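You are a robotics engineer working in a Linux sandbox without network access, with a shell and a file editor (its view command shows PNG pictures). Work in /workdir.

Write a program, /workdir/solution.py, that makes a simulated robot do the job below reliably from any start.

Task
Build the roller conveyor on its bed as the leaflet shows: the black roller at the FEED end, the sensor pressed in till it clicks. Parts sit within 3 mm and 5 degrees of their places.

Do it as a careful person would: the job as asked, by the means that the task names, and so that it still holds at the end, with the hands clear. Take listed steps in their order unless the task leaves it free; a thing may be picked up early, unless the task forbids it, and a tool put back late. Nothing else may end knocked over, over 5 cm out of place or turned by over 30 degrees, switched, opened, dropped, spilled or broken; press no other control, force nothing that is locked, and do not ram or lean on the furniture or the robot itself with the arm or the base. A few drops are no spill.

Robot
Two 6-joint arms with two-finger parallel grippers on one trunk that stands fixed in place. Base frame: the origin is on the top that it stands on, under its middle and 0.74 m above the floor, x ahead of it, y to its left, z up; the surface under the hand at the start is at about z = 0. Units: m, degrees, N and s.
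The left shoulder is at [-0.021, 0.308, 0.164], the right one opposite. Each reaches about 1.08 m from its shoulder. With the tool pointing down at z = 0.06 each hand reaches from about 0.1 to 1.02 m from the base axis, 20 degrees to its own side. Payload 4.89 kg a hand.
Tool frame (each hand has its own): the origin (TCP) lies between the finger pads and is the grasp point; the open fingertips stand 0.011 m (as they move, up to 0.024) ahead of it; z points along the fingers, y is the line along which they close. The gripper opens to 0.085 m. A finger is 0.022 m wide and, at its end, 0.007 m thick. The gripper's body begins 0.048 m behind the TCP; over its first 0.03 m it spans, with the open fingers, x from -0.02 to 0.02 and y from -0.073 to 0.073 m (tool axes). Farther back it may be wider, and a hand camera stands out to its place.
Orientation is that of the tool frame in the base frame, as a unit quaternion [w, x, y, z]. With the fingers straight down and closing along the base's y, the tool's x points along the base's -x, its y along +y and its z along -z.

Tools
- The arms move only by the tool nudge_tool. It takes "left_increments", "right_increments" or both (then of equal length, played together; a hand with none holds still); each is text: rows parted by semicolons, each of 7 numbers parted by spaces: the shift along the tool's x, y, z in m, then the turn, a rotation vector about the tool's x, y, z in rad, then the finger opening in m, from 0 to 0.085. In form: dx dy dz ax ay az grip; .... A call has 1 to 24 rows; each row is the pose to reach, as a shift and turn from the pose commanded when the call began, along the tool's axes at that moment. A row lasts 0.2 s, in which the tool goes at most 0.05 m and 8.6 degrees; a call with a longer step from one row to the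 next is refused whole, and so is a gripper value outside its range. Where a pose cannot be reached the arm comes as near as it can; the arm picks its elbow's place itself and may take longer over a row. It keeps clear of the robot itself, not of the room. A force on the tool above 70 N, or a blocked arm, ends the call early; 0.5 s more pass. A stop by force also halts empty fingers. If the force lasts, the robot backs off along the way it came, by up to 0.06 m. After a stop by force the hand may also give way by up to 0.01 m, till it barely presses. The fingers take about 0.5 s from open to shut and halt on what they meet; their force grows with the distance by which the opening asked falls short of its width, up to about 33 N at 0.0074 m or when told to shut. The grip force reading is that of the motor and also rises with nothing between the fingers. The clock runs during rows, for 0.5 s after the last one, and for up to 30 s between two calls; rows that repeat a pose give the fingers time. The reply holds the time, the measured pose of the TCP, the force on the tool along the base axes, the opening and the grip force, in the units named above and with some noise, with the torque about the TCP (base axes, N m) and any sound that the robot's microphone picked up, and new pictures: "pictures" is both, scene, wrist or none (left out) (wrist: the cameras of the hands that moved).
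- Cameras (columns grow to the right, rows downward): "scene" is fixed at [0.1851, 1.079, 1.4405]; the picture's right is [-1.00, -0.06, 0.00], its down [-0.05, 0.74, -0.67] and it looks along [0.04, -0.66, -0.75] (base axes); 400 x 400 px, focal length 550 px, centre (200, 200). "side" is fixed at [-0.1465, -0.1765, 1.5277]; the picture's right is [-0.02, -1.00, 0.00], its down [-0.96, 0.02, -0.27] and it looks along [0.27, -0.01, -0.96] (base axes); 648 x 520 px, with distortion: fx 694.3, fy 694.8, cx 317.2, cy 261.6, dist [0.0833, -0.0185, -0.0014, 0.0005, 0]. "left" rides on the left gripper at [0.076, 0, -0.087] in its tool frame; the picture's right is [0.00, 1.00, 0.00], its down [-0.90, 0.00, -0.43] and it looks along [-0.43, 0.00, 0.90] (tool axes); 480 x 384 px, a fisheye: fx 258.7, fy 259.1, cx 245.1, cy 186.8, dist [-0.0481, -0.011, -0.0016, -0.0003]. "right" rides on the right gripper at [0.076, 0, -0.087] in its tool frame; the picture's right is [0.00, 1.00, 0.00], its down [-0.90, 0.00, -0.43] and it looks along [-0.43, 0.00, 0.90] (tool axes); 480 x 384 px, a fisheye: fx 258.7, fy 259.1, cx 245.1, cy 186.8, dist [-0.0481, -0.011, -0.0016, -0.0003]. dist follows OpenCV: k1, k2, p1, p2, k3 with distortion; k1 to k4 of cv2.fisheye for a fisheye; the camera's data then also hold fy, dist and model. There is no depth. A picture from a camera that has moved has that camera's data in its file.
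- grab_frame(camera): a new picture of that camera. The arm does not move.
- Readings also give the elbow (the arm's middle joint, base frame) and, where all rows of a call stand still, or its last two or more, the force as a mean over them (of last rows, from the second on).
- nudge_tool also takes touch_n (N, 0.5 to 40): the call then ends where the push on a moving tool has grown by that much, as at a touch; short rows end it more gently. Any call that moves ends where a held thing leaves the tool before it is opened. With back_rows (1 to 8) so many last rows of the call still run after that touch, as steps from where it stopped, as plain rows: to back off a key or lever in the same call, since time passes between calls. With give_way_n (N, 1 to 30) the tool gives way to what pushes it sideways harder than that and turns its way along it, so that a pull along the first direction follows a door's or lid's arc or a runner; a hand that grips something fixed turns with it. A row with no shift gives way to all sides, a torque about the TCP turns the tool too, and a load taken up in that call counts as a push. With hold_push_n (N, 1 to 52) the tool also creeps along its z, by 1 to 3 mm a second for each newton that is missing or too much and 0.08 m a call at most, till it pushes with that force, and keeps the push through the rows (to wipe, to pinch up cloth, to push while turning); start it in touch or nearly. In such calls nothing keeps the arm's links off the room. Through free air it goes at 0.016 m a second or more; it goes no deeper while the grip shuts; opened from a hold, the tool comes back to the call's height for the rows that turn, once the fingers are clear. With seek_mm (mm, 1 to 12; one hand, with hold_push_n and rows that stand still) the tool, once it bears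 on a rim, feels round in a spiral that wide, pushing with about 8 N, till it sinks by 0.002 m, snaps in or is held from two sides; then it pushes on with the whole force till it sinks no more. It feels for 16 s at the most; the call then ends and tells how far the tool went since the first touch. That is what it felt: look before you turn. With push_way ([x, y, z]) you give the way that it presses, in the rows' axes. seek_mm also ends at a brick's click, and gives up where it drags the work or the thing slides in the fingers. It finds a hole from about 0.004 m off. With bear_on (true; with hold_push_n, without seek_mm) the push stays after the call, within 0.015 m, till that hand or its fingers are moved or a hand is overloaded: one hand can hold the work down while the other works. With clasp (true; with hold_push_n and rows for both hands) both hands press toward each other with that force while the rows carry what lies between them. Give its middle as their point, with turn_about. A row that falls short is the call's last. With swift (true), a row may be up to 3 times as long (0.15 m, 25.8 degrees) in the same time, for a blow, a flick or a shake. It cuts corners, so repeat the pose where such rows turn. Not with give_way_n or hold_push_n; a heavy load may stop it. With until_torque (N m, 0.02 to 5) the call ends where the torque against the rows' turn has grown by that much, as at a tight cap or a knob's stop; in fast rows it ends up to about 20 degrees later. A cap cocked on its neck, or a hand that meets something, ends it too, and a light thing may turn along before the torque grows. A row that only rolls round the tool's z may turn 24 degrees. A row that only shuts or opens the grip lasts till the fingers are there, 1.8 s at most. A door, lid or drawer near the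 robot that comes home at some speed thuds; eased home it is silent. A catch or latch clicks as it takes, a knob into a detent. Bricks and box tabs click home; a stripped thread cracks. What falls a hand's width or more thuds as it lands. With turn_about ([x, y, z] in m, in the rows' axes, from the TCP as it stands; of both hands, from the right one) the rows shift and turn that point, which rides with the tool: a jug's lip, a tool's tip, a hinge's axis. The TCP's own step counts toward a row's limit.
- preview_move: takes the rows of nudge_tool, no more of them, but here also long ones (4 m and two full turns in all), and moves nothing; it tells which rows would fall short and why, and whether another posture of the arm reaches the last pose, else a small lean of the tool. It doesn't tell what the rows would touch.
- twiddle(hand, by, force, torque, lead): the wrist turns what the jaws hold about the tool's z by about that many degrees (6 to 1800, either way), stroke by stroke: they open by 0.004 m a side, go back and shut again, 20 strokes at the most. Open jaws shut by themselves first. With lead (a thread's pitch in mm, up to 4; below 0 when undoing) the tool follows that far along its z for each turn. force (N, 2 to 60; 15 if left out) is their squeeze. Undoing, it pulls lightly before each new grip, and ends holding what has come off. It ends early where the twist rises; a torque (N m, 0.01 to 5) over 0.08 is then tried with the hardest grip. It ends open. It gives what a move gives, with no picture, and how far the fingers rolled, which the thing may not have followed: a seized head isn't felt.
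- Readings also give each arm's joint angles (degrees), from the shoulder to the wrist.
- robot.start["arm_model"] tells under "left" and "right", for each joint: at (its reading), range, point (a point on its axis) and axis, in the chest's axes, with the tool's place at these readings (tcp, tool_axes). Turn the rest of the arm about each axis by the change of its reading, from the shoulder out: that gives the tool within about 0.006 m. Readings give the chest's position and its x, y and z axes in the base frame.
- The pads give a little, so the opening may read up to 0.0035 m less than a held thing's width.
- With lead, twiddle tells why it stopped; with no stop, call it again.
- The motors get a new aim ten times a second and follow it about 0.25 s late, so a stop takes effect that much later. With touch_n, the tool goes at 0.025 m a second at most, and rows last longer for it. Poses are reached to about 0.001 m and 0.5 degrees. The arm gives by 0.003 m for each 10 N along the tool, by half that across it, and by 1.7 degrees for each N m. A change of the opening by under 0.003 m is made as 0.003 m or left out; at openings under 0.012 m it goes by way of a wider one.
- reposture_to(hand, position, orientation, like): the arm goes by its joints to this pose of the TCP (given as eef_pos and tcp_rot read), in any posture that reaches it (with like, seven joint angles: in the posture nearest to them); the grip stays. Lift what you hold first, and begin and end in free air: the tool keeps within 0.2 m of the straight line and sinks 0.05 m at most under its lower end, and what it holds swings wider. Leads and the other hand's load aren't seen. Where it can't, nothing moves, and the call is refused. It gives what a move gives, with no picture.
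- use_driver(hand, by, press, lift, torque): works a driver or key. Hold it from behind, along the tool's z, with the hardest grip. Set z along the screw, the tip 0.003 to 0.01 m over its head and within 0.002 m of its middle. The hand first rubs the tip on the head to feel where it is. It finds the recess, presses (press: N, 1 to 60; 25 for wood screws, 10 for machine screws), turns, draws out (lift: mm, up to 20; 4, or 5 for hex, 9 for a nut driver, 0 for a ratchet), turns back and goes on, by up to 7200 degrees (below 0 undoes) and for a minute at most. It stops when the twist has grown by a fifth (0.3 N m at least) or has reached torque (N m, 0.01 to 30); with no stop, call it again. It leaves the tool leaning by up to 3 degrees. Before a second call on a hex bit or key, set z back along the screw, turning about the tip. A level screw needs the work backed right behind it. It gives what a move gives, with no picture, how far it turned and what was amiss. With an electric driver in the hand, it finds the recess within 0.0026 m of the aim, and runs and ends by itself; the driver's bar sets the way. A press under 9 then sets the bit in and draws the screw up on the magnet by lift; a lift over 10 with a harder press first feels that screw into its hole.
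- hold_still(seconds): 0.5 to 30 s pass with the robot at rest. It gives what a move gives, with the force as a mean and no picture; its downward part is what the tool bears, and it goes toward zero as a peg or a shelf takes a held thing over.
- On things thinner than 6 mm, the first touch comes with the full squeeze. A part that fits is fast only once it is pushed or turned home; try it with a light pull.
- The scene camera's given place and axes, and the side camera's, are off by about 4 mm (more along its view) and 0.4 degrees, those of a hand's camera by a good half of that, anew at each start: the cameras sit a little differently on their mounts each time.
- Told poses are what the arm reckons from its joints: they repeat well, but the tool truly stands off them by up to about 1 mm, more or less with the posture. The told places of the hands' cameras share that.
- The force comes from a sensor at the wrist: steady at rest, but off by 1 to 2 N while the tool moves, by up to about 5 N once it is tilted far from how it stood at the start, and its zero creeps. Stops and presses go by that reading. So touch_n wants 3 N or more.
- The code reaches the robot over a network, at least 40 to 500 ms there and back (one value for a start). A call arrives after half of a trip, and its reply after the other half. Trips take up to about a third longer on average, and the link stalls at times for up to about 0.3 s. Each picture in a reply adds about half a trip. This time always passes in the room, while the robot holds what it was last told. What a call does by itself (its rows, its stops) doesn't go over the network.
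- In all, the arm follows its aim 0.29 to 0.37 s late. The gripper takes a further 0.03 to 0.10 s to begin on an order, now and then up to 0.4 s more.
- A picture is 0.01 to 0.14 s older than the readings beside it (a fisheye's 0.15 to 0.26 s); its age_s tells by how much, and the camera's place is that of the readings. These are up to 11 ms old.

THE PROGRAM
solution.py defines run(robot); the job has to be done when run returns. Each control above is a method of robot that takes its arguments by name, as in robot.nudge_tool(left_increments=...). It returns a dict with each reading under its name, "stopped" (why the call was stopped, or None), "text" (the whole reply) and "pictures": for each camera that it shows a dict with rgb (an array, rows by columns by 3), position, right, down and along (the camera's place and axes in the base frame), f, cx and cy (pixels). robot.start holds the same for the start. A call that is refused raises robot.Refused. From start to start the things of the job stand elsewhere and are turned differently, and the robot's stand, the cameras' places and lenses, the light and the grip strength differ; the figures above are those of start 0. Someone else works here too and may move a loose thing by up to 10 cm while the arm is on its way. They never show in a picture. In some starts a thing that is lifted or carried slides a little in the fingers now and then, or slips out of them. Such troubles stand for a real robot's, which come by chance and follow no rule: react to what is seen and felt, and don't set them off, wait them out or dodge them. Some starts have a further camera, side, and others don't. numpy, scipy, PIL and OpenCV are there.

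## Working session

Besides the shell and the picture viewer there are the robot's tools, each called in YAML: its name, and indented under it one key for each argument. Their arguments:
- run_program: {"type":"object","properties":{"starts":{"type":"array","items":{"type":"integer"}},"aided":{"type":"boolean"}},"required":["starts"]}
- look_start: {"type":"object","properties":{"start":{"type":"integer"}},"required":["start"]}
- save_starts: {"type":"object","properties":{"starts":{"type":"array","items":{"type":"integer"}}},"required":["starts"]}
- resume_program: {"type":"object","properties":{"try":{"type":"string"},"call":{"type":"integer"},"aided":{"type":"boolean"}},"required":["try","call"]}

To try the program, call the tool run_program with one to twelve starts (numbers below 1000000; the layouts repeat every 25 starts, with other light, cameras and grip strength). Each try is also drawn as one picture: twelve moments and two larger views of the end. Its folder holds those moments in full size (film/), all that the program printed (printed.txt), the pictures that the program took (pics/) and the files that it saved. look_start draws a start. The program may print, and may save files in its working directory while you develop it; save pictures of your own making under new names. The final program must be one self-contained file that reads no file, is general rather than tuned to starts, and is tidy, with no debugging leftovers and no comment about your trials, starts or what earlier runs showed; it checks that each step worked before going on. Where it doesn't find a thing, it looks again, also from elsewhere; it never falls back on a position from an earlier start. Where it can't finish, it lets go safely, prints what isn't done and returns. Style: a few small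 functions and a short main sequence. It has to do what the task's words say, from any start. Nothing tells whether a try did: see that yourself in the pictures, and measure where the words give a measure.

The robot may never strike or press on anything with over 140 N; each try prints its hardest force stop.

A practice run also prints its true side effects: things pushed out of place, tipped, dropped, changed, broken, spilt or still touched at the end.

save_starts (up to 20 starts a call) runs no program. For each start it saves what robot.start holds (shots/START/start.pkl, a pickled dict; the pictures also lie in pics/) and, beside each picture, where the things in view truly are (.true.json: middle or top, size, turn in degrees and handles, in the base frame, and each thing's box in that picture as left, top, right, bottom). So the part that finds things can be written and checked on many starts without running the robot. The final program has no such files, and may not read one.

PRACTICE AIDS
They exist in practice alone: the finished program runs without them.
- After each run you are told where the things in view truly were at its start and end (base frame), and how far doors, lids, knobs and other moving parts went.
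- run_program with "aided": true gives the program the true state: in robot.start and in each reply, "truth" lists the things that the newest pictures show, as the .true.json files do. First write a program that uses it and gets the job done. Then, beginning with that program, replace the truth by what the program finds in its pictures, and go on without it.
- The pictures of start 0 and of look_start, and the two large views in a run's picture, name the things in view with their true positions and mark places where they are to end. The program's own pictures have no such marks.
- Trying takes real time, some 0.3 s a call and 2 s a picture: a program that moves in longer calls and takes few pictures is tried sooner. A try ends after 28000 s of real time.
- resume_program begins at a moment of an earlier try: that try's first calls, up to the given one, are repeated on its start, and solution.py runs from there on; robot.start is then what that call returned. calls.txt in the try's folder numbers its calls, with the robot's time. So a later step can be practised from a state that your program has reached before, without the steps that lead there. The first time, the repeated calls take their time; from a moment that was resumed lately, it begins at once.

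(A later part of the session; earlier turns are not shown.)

View /workdir/dev/v.png

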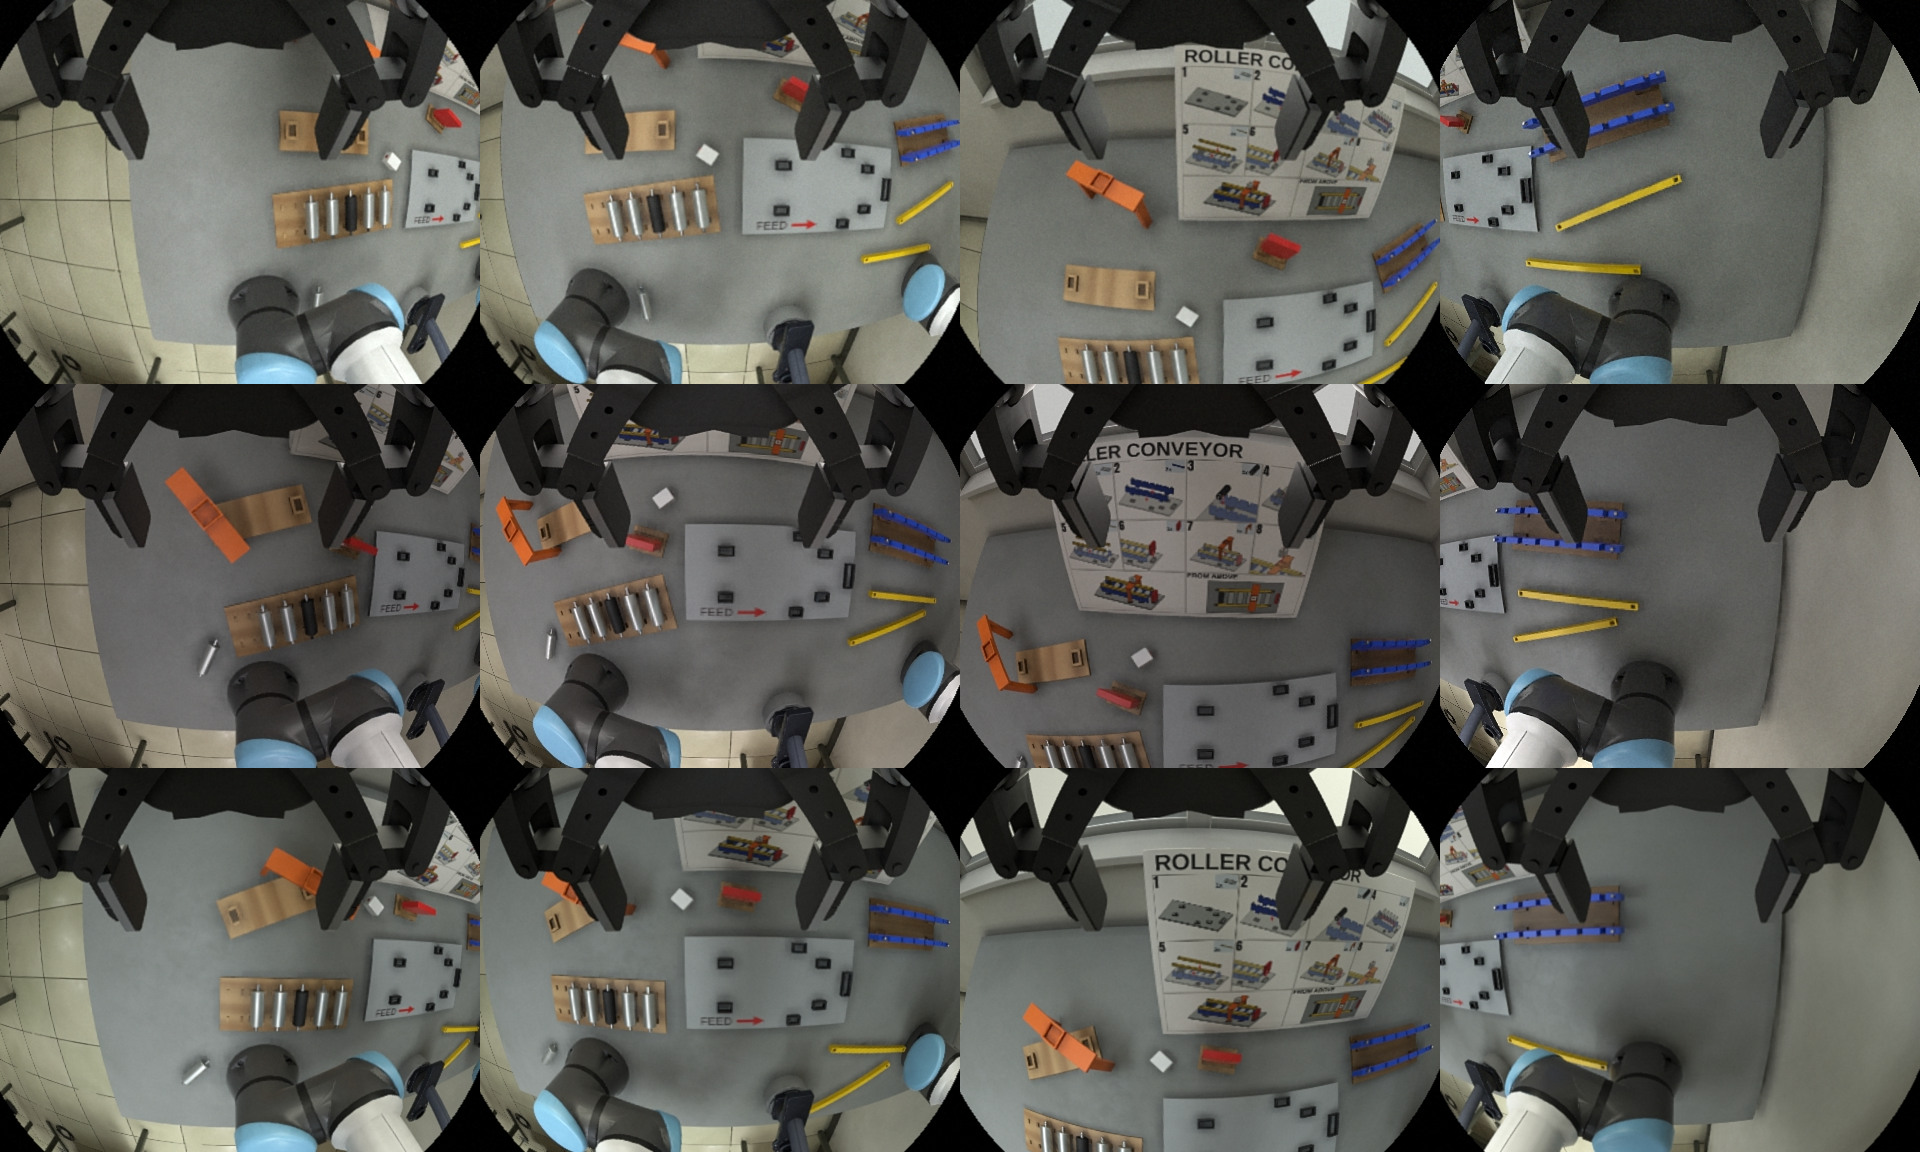

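```bash
cd /workdir; ls; ls src dev runs; cat src/a_geometry.py
```

```text
dev
pics
runs
shots
solution.py
src
start0
dev:
__pycache__
base.py
calR13.npy
m1.png
m2.png
m2.py
m3.png
m3.py
m4.py
m5.py
m6.py
m_bed.py
meas.py
mock.py
mont.py
prev.py
truth.py
v.png
v2.png
view.py

runs:
003_start13
004_start13
005_start13
006_start13
007_start13
008_start0
008_start21
008_start3
009_start0
009_start1
009_start14
009_start15
009_start16
009_start17
009_start21
009_start3
009_start6
009_start8

src:
__pycache__
a_geometry.py
c_arm.py
d_motion.py
"""Builds the roller conveyor on its bed, in the leaflet's order.

The hand cameras find and measure every part with its 3-D model. Each part is picked, measured
again in the fingers, lowered into its seat under a force guard, released and checked.
Lengths are in metres unless a table says millimetres; poses are 4 x 4 matrices.
"""
import functools
import itertools
from dataclasses import dataclass, field

import cv2
import numpy as np
from scipy.spatial.transform import Rotation

MM = 0.001
UP = np.array([0.0, 0.0, 1.0])


class Setback(Exception):
    """A step did not work out; the part in hand is looked for and tried again."""


# ---------------------------------------------------------------- geometry

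def shift(x=0.0, y=0.0, z=0.0):
    pose = np.eye(4)
    pose[:3, 3] = x, y, z
    return pose


def twist(vector):
    """The pose for a shift and a rotation vector."""
    pose = shift(*vector[:3])
    pose[:3, :3] = Rotation.from_rotvec(vector[3:]).as_matrix()
    return pose


def turn(axis, degrees):
    return twist(np.radians(degrees) * np.eye(6)["xyz".index(axis) + 3])


def inverse(pose):
    back = np.eye(4)
    back[:3, :3] = pose[:3, :3].T
    back[:3, 3] = -pose[:3, :3].T @ pose[:3, 3]
    return back


def offset(start, goal):
    """Shift and rotation vector from one pose to another, in the first one's axes."""
    step = inverse(start) @ goal
    return np.r_[step[:3, 3], Rotation.from_matrix(step[:3, :3]).as_rotvec()]


def apply(pose, points):
    return np.asarray(points) @ pose[:3, :3].T + pose[:3, 3]


def unit(vectors):
    return vectors / (np.linalg.norm(vectors, axis=-1, keepdims=True) + 1e-12)


def lean(pose):
    """Degrees between a tool's fingers and straight down."""
    return np.degrees(np.arccos(np.clip(-pose[2, 2], -1, 1)))


def pose_error(start, goal):
    """Distance in metres and angle in degrees between two poses."""
    step = offset(start, goal)
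    return np.linalg.norm(step[:3]), np.degrees(np.linalg.norm(step[3:]))


class Solids:
    """A set of boxes, each with a pose, half sizes and a rounding radius added all round."""

    def __init__(self, poses=(), halves=(), radii=()):
        self.poses = np.reshape(poses, (-1, 4, 4))
        self.halves = np.reshape(halves, (-1, 3))
        self.radii = np.reshape(radii, -1)

    def __add__(self, other):
        return Solids(np.concatenate([self.poses, other.poses]),
                      np.concatenate([self.halves, other.halves]),
                      np.concatenate([self.radii, other.radii]))

    def __iter__(self):
        return zip(self.poses, self.halves, self.radii)

    def at(self, pose):
        return Solids(pose @ self.poses, self.halves, self.radii)

    def grown(self, margin):
        return Solids(self.poses, self.halves, self.radii + margin)

    def distance(self, points):
        """Signed distance from each point to the nearest solid."""
        nearest = np.full(np.shape(points)[:-1], 1.0)
        for pose, half, radius in self:
            over = np.abs((points - pose[:3, 3]) @ pose[:3, :3]) - half
            x, y, z = over[..., 0], over[..., 1], over[..., 2]
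            outside = np.sqrt(np.maximum(x, 0) ** 2 + np.maximum(y, 0) ** 2 + np.maximum(z, 0) ** 2)
            inside = np.minimum(np.maximum(np.maximum(x, y), z), 0)
            nearest = np.minimum(nearest, outside + inside - radius)
        return nearest

    def near(self, points, reach):
        """The solids that may come within reach of the points."""
        low, high = points.reshape(-1, 3).min(0), points.reshape(-1, 3).max(0)
        extent = np.einsum("nij,nj->ni", np.abs(self.poses[:, :3, :3]), self.halves)
        extent += self.radii[:, None] + reach
        middles = self.poses[:, :3, 3]
        keep = np.all((middles + extent > low) & (middles - extent < high), axis=1)
        return Solids(self.poses[keep], self.halves[keep], self.radii[keep])

    def hides(self, eye, points):
        """Whether a solid stands between the eye and each point."""
        hidden = np.zeros(len(points), bool)
        for pose, half, radius in self:
            start = (points - pose[:3, 3]) @ pose[:3, :3]
            way = (eye - points) @ pose[:3, :3] + 1e-12
            if radius > half[1:].max():
                hidden |= passes_rod(start, way, half[0], radius - 0.3 * MM)
            else:
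                size = half + radius - 0.15 * MM
                one, two = (-size - start) / way, (size - start) / way
                enter = np.maximum(np.minimum(one, two).max(1), 0)
                hidden |= enter < np.minimum(np.maximum(one, two).min(1), 1)
        return hidden

    def skin(self, spacing):
        """Points on the faces of the boxes, and the rounding radius of each."""
        points, radii = [], []
        for pose, half, radius in self:
            ticks = [np.linspace(-h, h, int(np.ceil(2 * h / spacing)) + 1) for h in half]
            lattice = np.stack(np.meshgrid(*ticks), -1).reshape(-1, 3)
            lattice = lattice[np.any(np.abs(lattice) > half - 1e-9, axis=1)]
            points.append(apply(pose, lattice))
            radii.append(np.full(len(lattice), radius))
        return np.concatenate(points), np.concatenate(radii)


def passes_rod(start, way, half_length, radius):
    """Whether the segments from start along way cut a rod that lies on the x axis."""
    square = np.sum(way[:, 1:] ** 2, axis=1)
    middle = -np.sum(start[:, 1:] * way[:, 1:], axis=1) / square
    miss = np.sum((start[:, 1:] + middle[:, None] * way[:, 1:]) ** 2, axis=1)
    half_chord = np.sqrt(np.maximum(radius ** 2 - miss, 0) / square)
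    ends = (np.array([[-1], [1]]) * (half_length + radius / 2) - start[:, 0]) / way[:, 0]
    enter = np.maximum(np.maximum(middle - half_chord, ends.min(0)), 0)
    return enter < np.minimum(np.minimum(middle + half_chord, ends.max(0)), 1)


def blocks(*spans):
    """Boxes from (x0, x1, y0, y1, z0, z1) in millimetres."""
    spans = np.sort(np.reshape(spans, (-1, 3, 2)) * MM, axis=2)
    return Solids([shift(*middle) for middle in spans.mean(2)],
                  np.diff(spans, axis=2) / 2, np.zeros(len(spans)))


def rod(start, end, radius):
    """A capsule between two points."""
    start, end = np.asarray(start, float), np.asarray(end, float)
    along = unit(end - start)
    across = unit(np.cross(along, np.eye(3)[np.argmin(np.abs(along))]))
    pose = shift(*(start + end) / 2)
    pose[:3, :3] = np.c_[along, across, np.cross(along, across)]
    return Solids([pose], [np.linalg.norm(end - start) / 2, 0, 0], [radius])


def joined(solids):
    return sum(solids, Solids())
```

```bash
cd /workdir; cat src/c_arm.py; cat src/d_motion.py
```

```text
from a_geometry import *


# ---------------------------------------------------------------- the arms

UPPER_ARM, FOREARM, SIDE_STEP, WRIST, HAND = 0.425, 0.392, 0.134, 0.1, 0.242
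WIDE_OPEN = 0.085
MAST = (rod((-0.005, 0, 0.1), (-0.18, 0, 0.78), 0.03) + rod((0, 0, 0), (0, 0, 0.06), 0.05)
        + blocks((-90, 85, -35, 35, 45, 90), (-260, -50, -110, 110, 780, 960)))
# A posture is: heading, shoulder, elbow, the tool's pitch and side tilt, and its roll.
POSTURE_RANGE = np.radians([[-160, -90, 14, -100, -72, -166], [160, 105, 158, 100, 72, 166]])
LINK_RADII = np.array([0.06, 0.06, 0.05, 0.055, 0.038, 0.04, 0.04, 0.04])
LINK_BEADS = (3, 4, 14, 4, 14, 5, 5, 6)


def fingertip(opening):
    """How far the fingertips stand ahead of the TCP."""
    swing = 0.0376 - (WIDE_OPEN - opening) / 2
    return np.sqrt(0.05715 ** 2 - swing ** 2) - 0.0325


def finger_solids(opening):
    face, tip = opening / 2 / MM, fingertip(opening) / MM
    return blocks(*[span for s in (-1, 1) for span in (
        (-11, 11, s * face, s * (face + 7), tip - 38, tip),
        (-8, 8, s * (face + 7), s * (face + 13.5), tip - 38, tip - 6))])


def hand_solids(opening):
    """The gripper behind its fingers: linkage, palm, the camera and the box opposite it."""
    face, tip = opening / 2 / MM, fingertip(opening) / MM
    spans = [span for s in (-1, 1) for span in (
        (-19.5, 19.5, s * face, s * (face + 16), -48, tip - 38),
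        (-15, 15, s * (face + 16), s * (face + 38), -48, tip - 42),
        (-15, 15, s * 42, s * max(66, face + 34), -92, -34))]
    return blocks(*spans, (-20, 20, -42, 42, -98, -48), (-56, -31, -17, 17, -120, -81),
                  (37, 98, -15, 15, -126, -98), (62, 98, -15, 15, -98, -81))


@functools.cache
def hand_points(opening):
    """Points on the gripper, and the room that each needs."""
    fingers = finger_solids(opening).skin(0.0075)[0]
    body = hand_solids(opening).skin(0.022)[0]
    return np.r_[fingers, body], np.r_[np.zeros(len(fingers)), np.full(len(body), 0.004)]


class Linkage:
    """Kinematics and outline of one arm, kept to its elbow-up, wrist-out postures."""

    def __init__(self, shoulder):
        self.shoulder = np.array(shoulder)
        self.mirror = np.sign(shoulder[1])
        self.foot = rod(self.shoulder * [1, 1, 0], self.shoulder * [1, 1, 0.2], 0.076)

    def forward(self, postures):
        """Tool poses, and the two ends of each link's capsule."""
        heading, lift, bend, pitch, tilt, roll = np.atleast_2d(postures).T[..., None]
        out = np.cos(heading) * [1, 0, 0] + np.sin(heading) * [0, 1, 0]
        side = self.mirror * np.cross(out, UP)
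        upper = np.sin(lift) * out + np.cos(lift) * UP
        fore = np.sin(lift + bend) * out + np.cos(lift + bend) * UP
        ahead = np.cos(pitch) * out - np.sin(pitch) * UP
        z = np.cos(tilt) * self.mirror * np.cross(ahead, side) + np.sin(tilt) * side
        x = -np.cos(roll) * ahead + np.sin(roll) * np.cross(z, ahead)
        root = self.shoulder + 0 * out
        elbow = root + UPPER_ARM * upper
        wrist = elbow + FOREARM * fore
        knuckle = wrist + SIDE_STEP * side
        hub = knuckle + WRIST * ahead
        tools = np.tile(np.eye(4), (len(z), 1, 1))
        tools[:, :3] = np.stack([x, np.cross(z, x), z, hub + HAND * z], -1)
        links = np.array([
            (root - 0.1 * UP, root + 0.02 * UP),
            (root + 0.038 * side, root + 0.158 * side),
            (root + 0.138 * side, root + 0.138 * side + 0.4 * upper),
            (elbow + 0.027 * side, elbow + 0.147 * side),
            (elbow + 0.007 * side, wrist + 0.007 * side),
            (wrist - 0.013 * side, knuckle - 0.007 * side),
            (knuckle - 0.01 * ahead, hub + 0.01 * ahead),
            (hub - 0.02 * z, hub + 0.12 * z)])
        return tools, links

    def tool(self, posture):
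        return self.forward(posture)[0][0]

    def solve(self, tool, strict=True):
        """The posture that puts the tool at a pose; if strict, None where it is out of range."""
        x, z = tool[:3, 0], tool[:3, 2]
        hub = tool[:3, 3] - HAND * z - self.shoulder
        radius = np.hypot(*hub[:2])
        if strict and radius < SIDE_STEP + 0.015:
            return None
        heading = np.arctan2(hub[1], hub[0]) + self.mirror * np.arcsin(min(SIDE_STEP / radius, 1))
        out = np.array([np.cos(heading), np.sin(heading), 0])
        pitch = np.arctan2(-z @ out, -z[2])
        ahead = np.cos(pitch) * out - np.sin(pitch) * UP
        wrist = hub - WRIST * ahead
        reach, height = wrist @ out, wrist[2]
        cosine = (reach ** 2 + height ** 2 - UPPER_ARM ** 2 - FOREARM ** 2) / (2 * UPPER_ARM * FOREARM)
        bend = np.arccos(np.clip(cosine, -1, 1))
        lift = np.arctan2(reach, height) - np.arctan2(FOREARM * np.sin(bend),
                                                      UPPER_ARM + FOREARM * np.cos(bend))
        tilt = np.arcsin(np.clip(self.mirror * z @ np.cross(out, UP), -1, 1))
        roll = np.arctan2(x @ np.cross(z, ahead), -x @ ahead)
        posture = np.array([heading, lift, bend, pitch, tilt, roll])
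        within = np.all((POSTURE_RANGE[0] < posture) & (posture < POSTURE_RANGE[1]))
        return posture if within or not strict else None

    def solids(self, posture, opening):
        tools, links = self.forward(posture)
        return (joined(rod(*ends[:, 0], radius) for ends, radius in zip(links, LINK_RADII))
                + self.foot + (hand_solids(opening) + finger_solids(opening)).at(tools[0]))

    def self_gap(self, links, beads, hand, room):
        """For each posture, the gap from the wrist and hand to the rest of the arm."""
        first = sum(LINK_BEADS[:5])
        points = np.concatenate([beads[:, first:], hand], axis=1)
        room = np.r_[np.repeat(LINK_RADII, LINK_BEADS)[first:], room]
        gap = (self.foot.distance(points) - room).min(1)
        for index in (0, 1, 2, 4):
            skip = sum(LINK_BEADS[5:7]) if index == 4 else 0
            start, end = links[index][:, :, None]
            way, rest = end - start, points[:, skip:] - start
            share = np.clip(np.sum(rest * way, -1) / np.sum(way * way, -1), 0, 1)
            distance = np.linalg.norm(rest - share[..., None] * way, axis=-1)
            gap = np.minimum(gap, (distance - room[skip:]).min(1) - LINK_RADII[index])
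        return gap


def link_beads(links):
    """Sphere centres strung along the links, for each posture."""
    return np.concatenate([np.linspace(*ends, count, axis=1) for ends, count in zip(links, LINK_BEADS)], axis=1)
from c_arm import *


class Slipped(Setback):
    """The part left the fingers."""


def between(start, goal, count):
    """Poses along the straight way from one pose to another, without the first."""
    step = offset(start, goal)
    return [start @ twist(step * k / count) for k in range(1, count + 1)]


def densify(waypoints):
    """Postures along straight joint moves through the waypoints."""
    legs = [np.linspace(a, b, int(np.abs((b - a) * [1.6, 1.6, 1.2, 0.8, 0.8, 0.4]).max() / 0.035) + 2)[1:]
            for a, b in itertools.pairwise(waypoints)]
    return np.concatenate([waypoints[:1], *legs])


def rows_along(tools, stride=0.04):
    """Poses along a path, spaced for the robot's rows and eased at both ends."""
    errors = np.array([pose_error(a, b) for a, b in itertools.pairwise(tools)])
    clock = np.r_[0, np.cumsum(np.maximum(errors[:, 0] / stride, errors[:, 1] / 7.5) + 1e-6)]
    pace = np.ones(int(np.ceil(clock[-1])) + 2)
    pace[[0, -1]] = 0.5
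    rows = []
    for time in np.cumsum(pace) / pace.sum() * clock[-1]:
        k = min(np.searchsorted(clock, time), len(clock) - 1) - 1
        share = (time - clock[k]) / (clock[k + 1] - clock[k])
        rows.append(tools[k] @ twist(offset(tools[k], tools[k + 1]) * share))
    return rows


class Arm(Linkage):
    """One arm: its readings, its moves and its camera."""

    def __init__(self, robot, side):
        super().__init__(np.add(robot.start["arm_model"][side]["point"][0], robot.start["chest position"]))
        self.robot, self.side = robot, side
        self.other = None
        self.grip = WIDE_OPEN
        self.load = None
        self.camera_error = np.eye(4)
        self.read(robot.start)
        self.mount = inverse(self.pose) @ told_pose(robot.start["pictures"][side])

    def read(self, reply):
        w, x, y, z = reply[self.side + "_tcp_rot"]
        self.pose = shift(*reply[self.side + "_eef_pos"])
        self.pose[:3, :3] = Rotation.from_quat([x, y, z, w]).as_matrix()
        self.opening = reply[self.side + "_grip_width"]
        self.force = np.array(reply[self.side + "_ft_force"])
        self.torque = np.array(reply[self.side + "_wrist_torque"])
        self.text = reply["text"]

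    @property
    def posture(self):
        return self.solve(self.pose, strict=False)

    def body(self, posture=None):
        posture = self.posture if posture is None else posture
        return self.solids(posture, self.opening)

    def rows(self, poses):
        return {self.side + "_increments": ";".join(
            " ".join(f"{value:.5f}" for value in (*offset(self.pose, pose), self.grip)) for pose in poses)}

    def follow(self, poses, **guards):
        """Runs through the poses and settles; tells why it stopped early, or None."""
        poses = [*poses, poses[-1], poses[-1]]
        size = int(np.ceil(len(poses) / np.ceil(len(poses) / 24)))
        for first in range(0, len(poses), size):
            batch = poses[first:first + size]
            reply = self.robot.nudge_tool(**self.rows(batch), **guards)
            self.read(reply)
            if reply["stopped"]:
                return reply["stopped"]
            if pose_error(self.pose, batch[-1])[0] > 0.012:
                return "fell short"
            if first + size < len(poses):
                self.pose = batch[-1]
        return None

    def glide(self, goal, **guards):
        """A straight move."""
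        return self.follow(rows_along([self.pose, goal], stride=0.025), **guards)

        self.grip = float(np.clip(opening, 0, WIDE_OPEN))
        self.follow([self.pose] * 2)

    def reaches(self, poses):
        """Asks the robot whether it would follow a path from where it stands."""
        picks = np.unique(np.linspace(0, len(poses) - 1, 24).round().astype(int))
        try:
            reply = self.robot.preview_move(**self.rows([poses[k] for k in picks]))
        except self.robot.Refused:
            return False
        return "fall short" not in reply["text"]

    def gaps(self, postures, obstacles, opening, load=None, others=None):
        """For each posture, the gaps to the robot itself and to the obstacles."""
        tools, links = self.forward(postures)
        points, room = hand_points(round(opening, 3))
        if load is not None:
            extra, extra_room = load.skin(0.02)
            points, room = np.r_[points, extra], np.r_[room, extra_room]
        hand = points @ tools[:, :3, :3].transpose(0, 2, 1) + tools[:, None, :3, 3]
        beads = link_beads(links)
        own = self.self_gap(links, beads, hand, room)
        first = LINK_BEADS[0]
        groups = (beads[:, first:], np.repeat(LINK_RADII, LINK_BEADS)[first:]), (hand, room)
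        others = MAST + (self.other.body() if others is None else others)
        free = np.ones(len(tools))
        for points, room in groups:
            own = np.minimum(own, (others.near(points, 0.12).distance(points) - room).min(1))
            free = np.minimum(free, (obstacles.near(points, 0.04 + room.max()).distance(points) - room).min(1))
        return own, free

    def raised(self, tool, height, way):
        """The posture with the tool drawn along a way until it is at that height, or None."""
        rise = max(height - tool[2, 3], 0) / max(way[2], 0.5)
        return self.solve(shift(*way * rise) @ tool)

    def detours(self, goal, height):
        """Lists of postures to pass on the way to a goal, the plainest first."""
        if pose_error(self.pose, goal)[0] < 0.09:
            yield []
        ends = [[self.raised(tool, level, way) for level in (height, height + 0.1)
                 for way in (UP, -tool[:3, 2])] for tool in (self.pose, goal)]
        ends = [[posture for posture in end if posture is not None] for end in ends]
        yield from (list(pair) for pair in itertools.product(*ends))
        yield []
        random = np.random.default_rng(0)
        middle = (self.posture + self.solve(goal)) / 2
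        for _ in range(120):
            via = np.clip(middle + random.normal(size=6) * [0.4, 0.3, 0.4, 0.4, 0.3, 0.8], *POSTURE_RANGE)
            first, last = ([end[random.integers(len(end))]] if end and random.random() < 0.8 else [] for end in ends)
            yield [*first, via, *last]

    def route(self, goal, obstacles, then=()):
        """Tool poses of a clear way to a goal, from which the poses in then can be reached too."""
        end = self.solve(goal)
        if end is None:
            return None
        load = self.load and self.load.solids_in_hand()
        own, free = self.gaps([self.posture, end], obstacles, self.opening, load)
        if own[1] < 0.003 or free[1] < 0.002:
            return None
        hanging = max(-apply(goal, load.skin(0.1)[0])[:, 2].min() + goal[2, 3], 0.03) if load else 0.03
        refusals = 0
        for vias in self.detours(goal, 0.15 + hanging):
            path = densify([self.posture, *vias, end])
            tools = self.forward(path)[0]
            from_ends = [np.linalg.norm(tools[:, :3, 3] - tools[k, :3, 3], axis=1) * 0.15 - 0.002 for k in (0, -1)]
            needs = [np.minimum(np.minimum(gap[0] + from_ends[0], gap[1] + from_ends[1]), 0.022) for gap in (own, free)]
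            if all(np.all(gap >= need[::stride]) for stride in (5, 1) for gap, need in
                   zip(self.gaps(path[::stride], obstacles, self.opening, load), needs)):
                if self.reaches([*rows_along(tools, 0.1), *then]):
                    return list(tools)
                refusals += 1
                if refusals == 3:
                    break
        return None

    def travel(self, goal, obstacles, then=()):
        """Goes to a pose round the obstacles; tells whether there was a way."""
        tools = self.route(goal, obstacles, then)
        if tools is None:
            return False
        stopped = self.follow(rows_along([self.pose, *tools[1:]]))
        if stopped:
            raise Setback(f"the {self.side} arm stopped on its way: {stopped}")
        return True

    def aimed(self, eye, target, heading=0.0):
        """The tool pose that puts the camera at eye, facing a target, the fingers toward a heading."""
        along = unit(np.subtract(target, eye))
        right = unit(np.cross(turn("z", heading)[:3, 0], along))
        camera = shift(*eye)
        camera[:3, :3] = np.c_[right, np.cross(along, right), along]
        return camera @ inverse(self.mount)


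def told_pose(picture):
    pose = shift(*picture["position"])
    pose[:3, :3] = Rotation.from_matrix(np.c_[picture["right"], picture["down"], picture["along"]]).as_matrix()
    return pose
```

```bash
cd /workdir; cat solution.py; cat dev/mock.py; cat dev/meas.py; cat dev/view.py; cat dev/truth.py; cat dev/mont.py
```

```text
import sys; sys.path[:0]=['/workdir/dev','/workdir/src']
from d_motion import *
import pickle
def run(robot):
    A={s:Arm(robot,s) for s in('left','right')}; A['left'].other=A['right']; A['right'].other=A['left']
    room=blocks((-500,900,-1000,1200,-50,50),(680,900,-1000,1200,0,1500),(-500,900,-900,-640,0,1500),(560,700,-600,400,0,220))
    shots=[]
    def snap(a,tag):
        r=robot.grab_frame(camera=a.side); shots.append(dict(pic=r['pictures'][a.side],side=a.side,tag=tag,truth=r.get('truth') or [],poses={s:(b.pose,b.opening) for s,b in A.items()}))
    def stations(a,y,snaps=True):
        for dx in (0.21,-0.09)[:1+snaps]:
            ok=a.travel(a.aimed((0.38,y*a.mirror,0.45),(0.38+dx,y*a.mirror,0)),room)
            if not ok: print('no way',a.side,y,dx)
            elif snaps: snap(a,f'{y} {dx}')
    for a in A.values(): a.glide(shift(0,0,0.36-a.pose[2,3])@a.pose)
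    order=sorted(A.values(),key=lambda a:abs(a.pose[1,3]))
    stations(order[1],0.48)
    stations(order[0],0.16); stations(order[0],0.48)
    stations(order[1],0.16)
    beds=[t['centre'] for s in shots for t in s['truth'] if t['name']=='conveyor bed']
    for a in order[::-1] if beds else []:
        for yaw in (-135,-45,45,135):
            G=shift(*beds[0][:2],0.19)@turn('z',yaw)@turn('y',180)
            if a.travel(G,room): snap(a,f'cal {yaw}')
            else: print('no cal',a.side,yaw)
        stations(a,0.48,False)
    pickle.dump(dict(start=robot.start,shots=shots),open('survey.pkl','wb'))
import sys,pickle,copy; sys.path[:0]=['/workdir/src']
from a_geometry import *
class Mock:
    class Refused(Exception): pass
    def __init__(s,i):
        s.start=pickle.load(open(f'/workdir/shots/{i}/start.pkl','rb')); s.r={k:v for k,v in s.start.items() if k!='pictures'}; s.P={}; s.calls=0; s.rows=0
        for h in('left','right'):
            w,x,y,z=s.r[h+'_tcp_rot']; M=shift(*s.r[h+'_eef_pos']); M[:3,:3]=Rotation.from_quat([x,y,z,w]).as_matrix(); s.P[h]=M
    def nudge_tool(s,left_increments=None,right_increments=None,**kw):
        s.calls+=1
        for h,t in(('left',left_increments),('right',right_increments)):
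            if t is None: continue
            R=np.array([[float(v) for v in r.split()] for r in t.split(';')]); assert len(R)<=24; s.rows+=len(R)
            prev=np.eye(4)
            for r in R:
                d,a=pose_error(prev,twist(r[:6])); assert d<=0.05 and a<=8.6,(d,a); prev=twist(r[:6])
            M=s.P[h]=s.P[h]@prev; x,y,z,w=Rotation.from_matrix(M[:3,:3]).as_quat()
            s.r.update({h+'_eef_pos':list(M[:3,3]),h+'_tcp_rot':[w,x,y,z],h+'_grip_width':R[-1,6]})
        return dict(s.r,stopped=None,pictures={})
    def preview_move(s,**kw): return {'text':'every row is in reach'}
    def hold_still(s,seconds): return dict(s.r,stopped=None,pictures={})
    def grab_frame(s,camera):
        p=dict(s.start['pictures'][camera]); C=s.P[camera]@shift(0.076, 0, -0.087) @ turn("y", -25.4) @ turn("z", 90)
        p.update(position=C[:3,3],right=C[:3,0],down=C[:3,1],along=C[:3,2]); return {'pictures':{camera:p}}
import numpy as np, cv2, pickle
from scipy.spatial.transform import Rotation as Rot
from scipy.optimize import least_squares
from scipy.ndimage import map_coordinates
def T(R=np.eye(3),p=(0,0,0)):
    M=np.eye(4); M[:3,:3]=R; M[:3,3]=p; return M
def exp6(v): return T(Rot.from_rotvec(v[3:]).as_matrix(),v[:3])
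def Tz(x,y,z,yaw): return T(Rot.from_euler('z',yaw,degrees=True).as_matrix(),(x,y,z))
def app(M,P): return P@M[:3,:3].T+M[:3,3]
def camT(pic):
    R=np.array([pic['right'],pic['down'],pic['along']]).T
    u,_,vt=np.linalg.svd(R); return T(u@vt,pic['position'])
def proj(pic,Pc,di=np.zeros(3)):
    r=np.hypot(Pc[...,0],Pc[...,1])+1e-12; th=np.arctan2(r,Pc[...,2]); k=pic['dist']; t2=th*th
    d=th*(1+t2*(k[0]+t2*(k[1]+t2*(k[2]+t2*k[3]))))/r
    return np.stack([pic['cx']+di[0]+pic['f']*(1+di[2])*d*Pc[...,0],pic['cy']+di[1]+pic['fy']*(1+di[2])*d*Pc[...,1]],-1)
def ortho(pic,C,M,xr,yr,res,di=np.zeros(3)):
    xs=np.arange(xr[0],xr[1],res)+res/2; ys=np.arange(yr[1],yr[0],-res)-res/2
    X,Y=np.meshgrid(xs,ys); P=np.stack([X,Y,0*X],-1)
    uv=proj(pic,app(np.linalg.inv(C)@M,P),di).astype(np.float32)
    return cv2.remap(pic['rgb'],uv[...,0],uv[...,1],cv2.INTER_CUBIC)
def grid(im,xr,yr,res,step=0.01):
    im=im.copy(); ov=im.copy()
    for x in np.arange(np.ceil(xr[0]/step),xr[1]/step)*step:
        u=int(round((x-xr[0])/res-0.5)); cv2.line(ov,(u,0),(u,im.shape[0]),(0,255,0),1); cv2.putText(im,f'{x*1000:.0f}',(u+2,12),0,0.4,(255,255,255),1); cv2.putText(ov,f'{x*1000:.0f}',(u+2,12),0,0.4,(255,255,255),1)
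    for y in np.arange(np.ceil(yr[0]/step),yr[1]/step)*step:
        v=int(round((yr[1]-y)/res-0.5)); cv2.line(ov,(0,v),(im.shape[1],v),(0,255,0),1); cv2.putText(im,f'{y*1000:.0f}',(2,v-2),0,0.4,(255,255,255),1); cv2.putText(ov,f'{y*1000:.0f}',(2,v-2),0,0.4,(255,255,255),1)
    return cv2.addWeighted(im,0.7,ov,0.3,0)
def box_edges(B,step=0.003,counts=None):
    P=[];D=[];cs=[]
    k=0
    for c,h in B:
        c=np.array(c,float);h=np.array(h,float)
        for a in range(3):
            b,e=(a+1)%3,(a+2)%3
            n=max(1,int(2*h[a]/step)) if counts is None else counts[k]
            cs.append(n); k+=1
            for sb in(-1,1):
                for se in(-1,1):
                    p=np.tile(c,(n,1)); p[:,a]+=((np.arange(n)+.5)/n*2-1)*h[a]*0.9; p[:,b]+=sb*h[b]; p[:,e]+=se*h[e]
                    P.append(p); D.append(np.tile(np.eye(3)[a],(n,1)))
    return np.vstack(P),np.vstack(D),cs
def inside(B,P):
    return np.any([np.all(np.abs(P-c)<np.array(h),1) for c,h in B],0)
def hidden(B,P,eye):
    d=eye-P; d[np.abs(d)<1e-9]=1e-9; out=np.zeros(len(P),bool)
    for c,h in B:
        h=np.array(h)-1e-4; t1=(c-h-P)/d; t2=(c+h-P)/d
        out|=(np.maximum(np.minimum(t1,t2).max(1),0)<np.minimum(np.maximum(t1,t2).min(1),1))
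    return out
def edge_search(img,uv,n,rng):
    s=np.arange(-rng-1,rng+1.01,0.25)
    Q=uv[:,None]+s[None,:,None]*n[:,None]
    prof=cv2.remap(img,Q[...,0].astype(np.float32),Q[...,1].astype(np.float32),cv2.INTER_CUBIC)
    g=np.linalg.norm(prof[:,4:]-prof[:,:-4],axis=2); s=s[2:-2]
    pk=(g[:,1:-1]>=g[:,2:])&(g[:,1:-1]>g[:,:-2])
    sc=np.where(pk,g[:,1:-1]*np.exp(-0.5*(s[1:-1]/(rng*0.7))**2),0)
    k=sc.argmax(1)+1; i=np.arange(len(k)); a,b,c=g[i,k-1],g[i,k],g[i,k+1]
    return s[k]+0.25*0.5*(a-c)/np.minimum(a-2*b+c,-1e-6),np.where(sc.max(1)>0,b,0)
def fit(views,boxes,x0,place,cal,prior,ranges=(5,4,3,2,1.5,1.5),gmin=12,di=lambda x:np.zeros(3),sel=None):
    x=np.array(x0,float); _,_,cs=box_edges(boxes(x))
    for rng in ranges:
        B=boxes(x); P,D,_=box_edges(B,counts=cs)
        e1=np.roll(D,1,1)*2e-4; e2=np.roll(D,2,1)*2e-4
        cnt=sum(inside(B,P+a*e1+b*e2).astype(int) for a in(-1,1) for b in(-1,1))
        ok0=(cnt==1)
        if sel is not None: ok0&=sel(P,D)
        obs=[]
        for k,pic in enumerate(views):
            M=np.linalg.inv(camT(pic)@cal(x))@place(x,k); eye=np.linalg.inv(M)[:3,3]
            uv=proj(pic,app(M,P),di(x)); t=proj(pic,app(M,P+D*1e-3),di(x))-uv; L=np.linalg.norm(t,axis=1); t/=L[:,None]; n=t[:,::-1]*[1,-1]
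            ok=ok0&~hidden(B,P,eye)&(uv[:,0]>20)&(uv[:,0]<460)&(uv[:,1]>8)&((uv[:,1]<215)|((abs(uv[:,0]-245)<70)&(uv[:,1]<320)))
            idx=np.flatnonzero(ok)
            if not len(idx): continue
            img=cv2.GaussianBlur(pic['rgb'].astype(np.float32),(0,0),0.6)
            s,g=edge_search(img,uv[idx],n[idx],rng); m=g>gmin
            obs.append((k,pic,idx[m],(uv[idx]+s[:,None]*n[idx])[m],n[idx][m]))
        def res(x,parts=False):
            P,_,_=box_edges(boxes(x),counts=cs); r=[]
            for k,pic,idx,q,n in obs:
                M=np.linalg.inv(camT(pic)@cal(x))@place(x,k)
                r.append(((proj(pic,app(M,P[idx]),di(x))-q)*n).sum(1))
            return r if parts else np.concatenate(r+[prior(x)])
        x=least_squares(res,x,loss='cauchy',f_scale=rng*0.25,x_scale='jac',max_nfev=12).x
    print('med',[(len(r),round(float(np.median(abs(r))),2)) for r in res(x,True)])
    return x
import pickle,sys,cv2,numpy as np
def undist(pic,f=420,W=640,Hh=520,rot=True):
    K=np.array([[pic['f'],0,pic['cx']],[0,pic['fy'],pic['cy']],[0,0,1]])
    P=np.array([[f,0,W/2],[0,f,Hh/2],[0,0,1]])
    m1,m2=cv2.fisheye.initUndistortRectifyMap(K,np.array(pic['dist']),np.eye(3),P,(W,Hh),cv2.CV_32FC1)
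    im=cv2.remap(pic['rgb'],m1,m2,cv2.INTER_CUBIC)
    return im[::-1,::-1] if rot else im
def tile(ims,cols,out):
    h=max(i.shape[0] for i in ims); w=max(i.shape[1] for i in ims)
    rows=(len(ims)+cols-1)//cols
    M=np.zeros((h*rows,w*cols,3),np.uint8)
    for k,im in enumerate(ims):
        if im.ndim==2: im=np.dstack([im]*3)
        M[k//cols*h:k//cols*h+im.shape[0],k%cols*w:k%cols*w+im.shape[1]]=im
    cv2.imwrite(out,M[:,:,::-1])
import json,glob
def truth(i):
    out=[]
    for f in sorted(glob.glob(f'shots/{i}/pics/*.true.json')):
        for t in json.load(open(f))['things']:
            if not any(o['name']==t['name'] and o['centre']==t['centre'] for o in out): out.append(t)
    return out
if __name__=='__main__':
    names=set()
    for i in range(25):
        for t in truth(i): names.add(t['name'])
    print(names)
    for n in ['sensor arch','counting sensor','end stop','leaflet','frame rack']:
        print(n)
        for i in range(25):
            for t in truth(i):
                if t['name']==n: print(' ',i,*t['centre'],'yaw',t['yaw'],'tilt',t['tilt'],*t['foot_top_z'], {k:v for k,v in t.items() if k not in('name','centre','yaw','tilt','foot_top_z','box','size')} or '')
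import pickle, numpy as np, cv2
def mont(cam, ids, cols, out, scale=1):
    ims=[]
    for i in ids:
        d=pickle.load(open(f'shots/{i}/start.pkl','rb'))
        if cam not in d['pictures']: 
            print('no',cam,i); continue
        im=d['pictures'][cam]['rgb'][:,:,::-1].copy()
        im=cv2.resize(im,None,fx=scale,fy=scale,interpolation=cv2.INTER_CUBIC)
        cv2.putText(im,str(i),(5,25),0,0.9,(0,0,255),2)
        ims.append(im)
    h=max(i.shape[0] for i in ims); w=max(i.shape[1] for i in ims)
    rows=(len(ims)+cols-1)//cols
    M=np.zeros((h*rows,w*cols,3),np.uint8)
    for k,im in enumerate(ims):
        M[k//cols*h:k//cols*h+im.shape[0],k%cols*w:k%cols*w+im.shape[1]]=im
    cv2.imwrite(out,M)
if __name__=='__main__':
    mont('side',range(0,9),3,'dev/m1.png')
    mont('side',range(9,18),3,'dev/m2.png')
    mont('side',range(18,25),3,'dev/m3.png')
```

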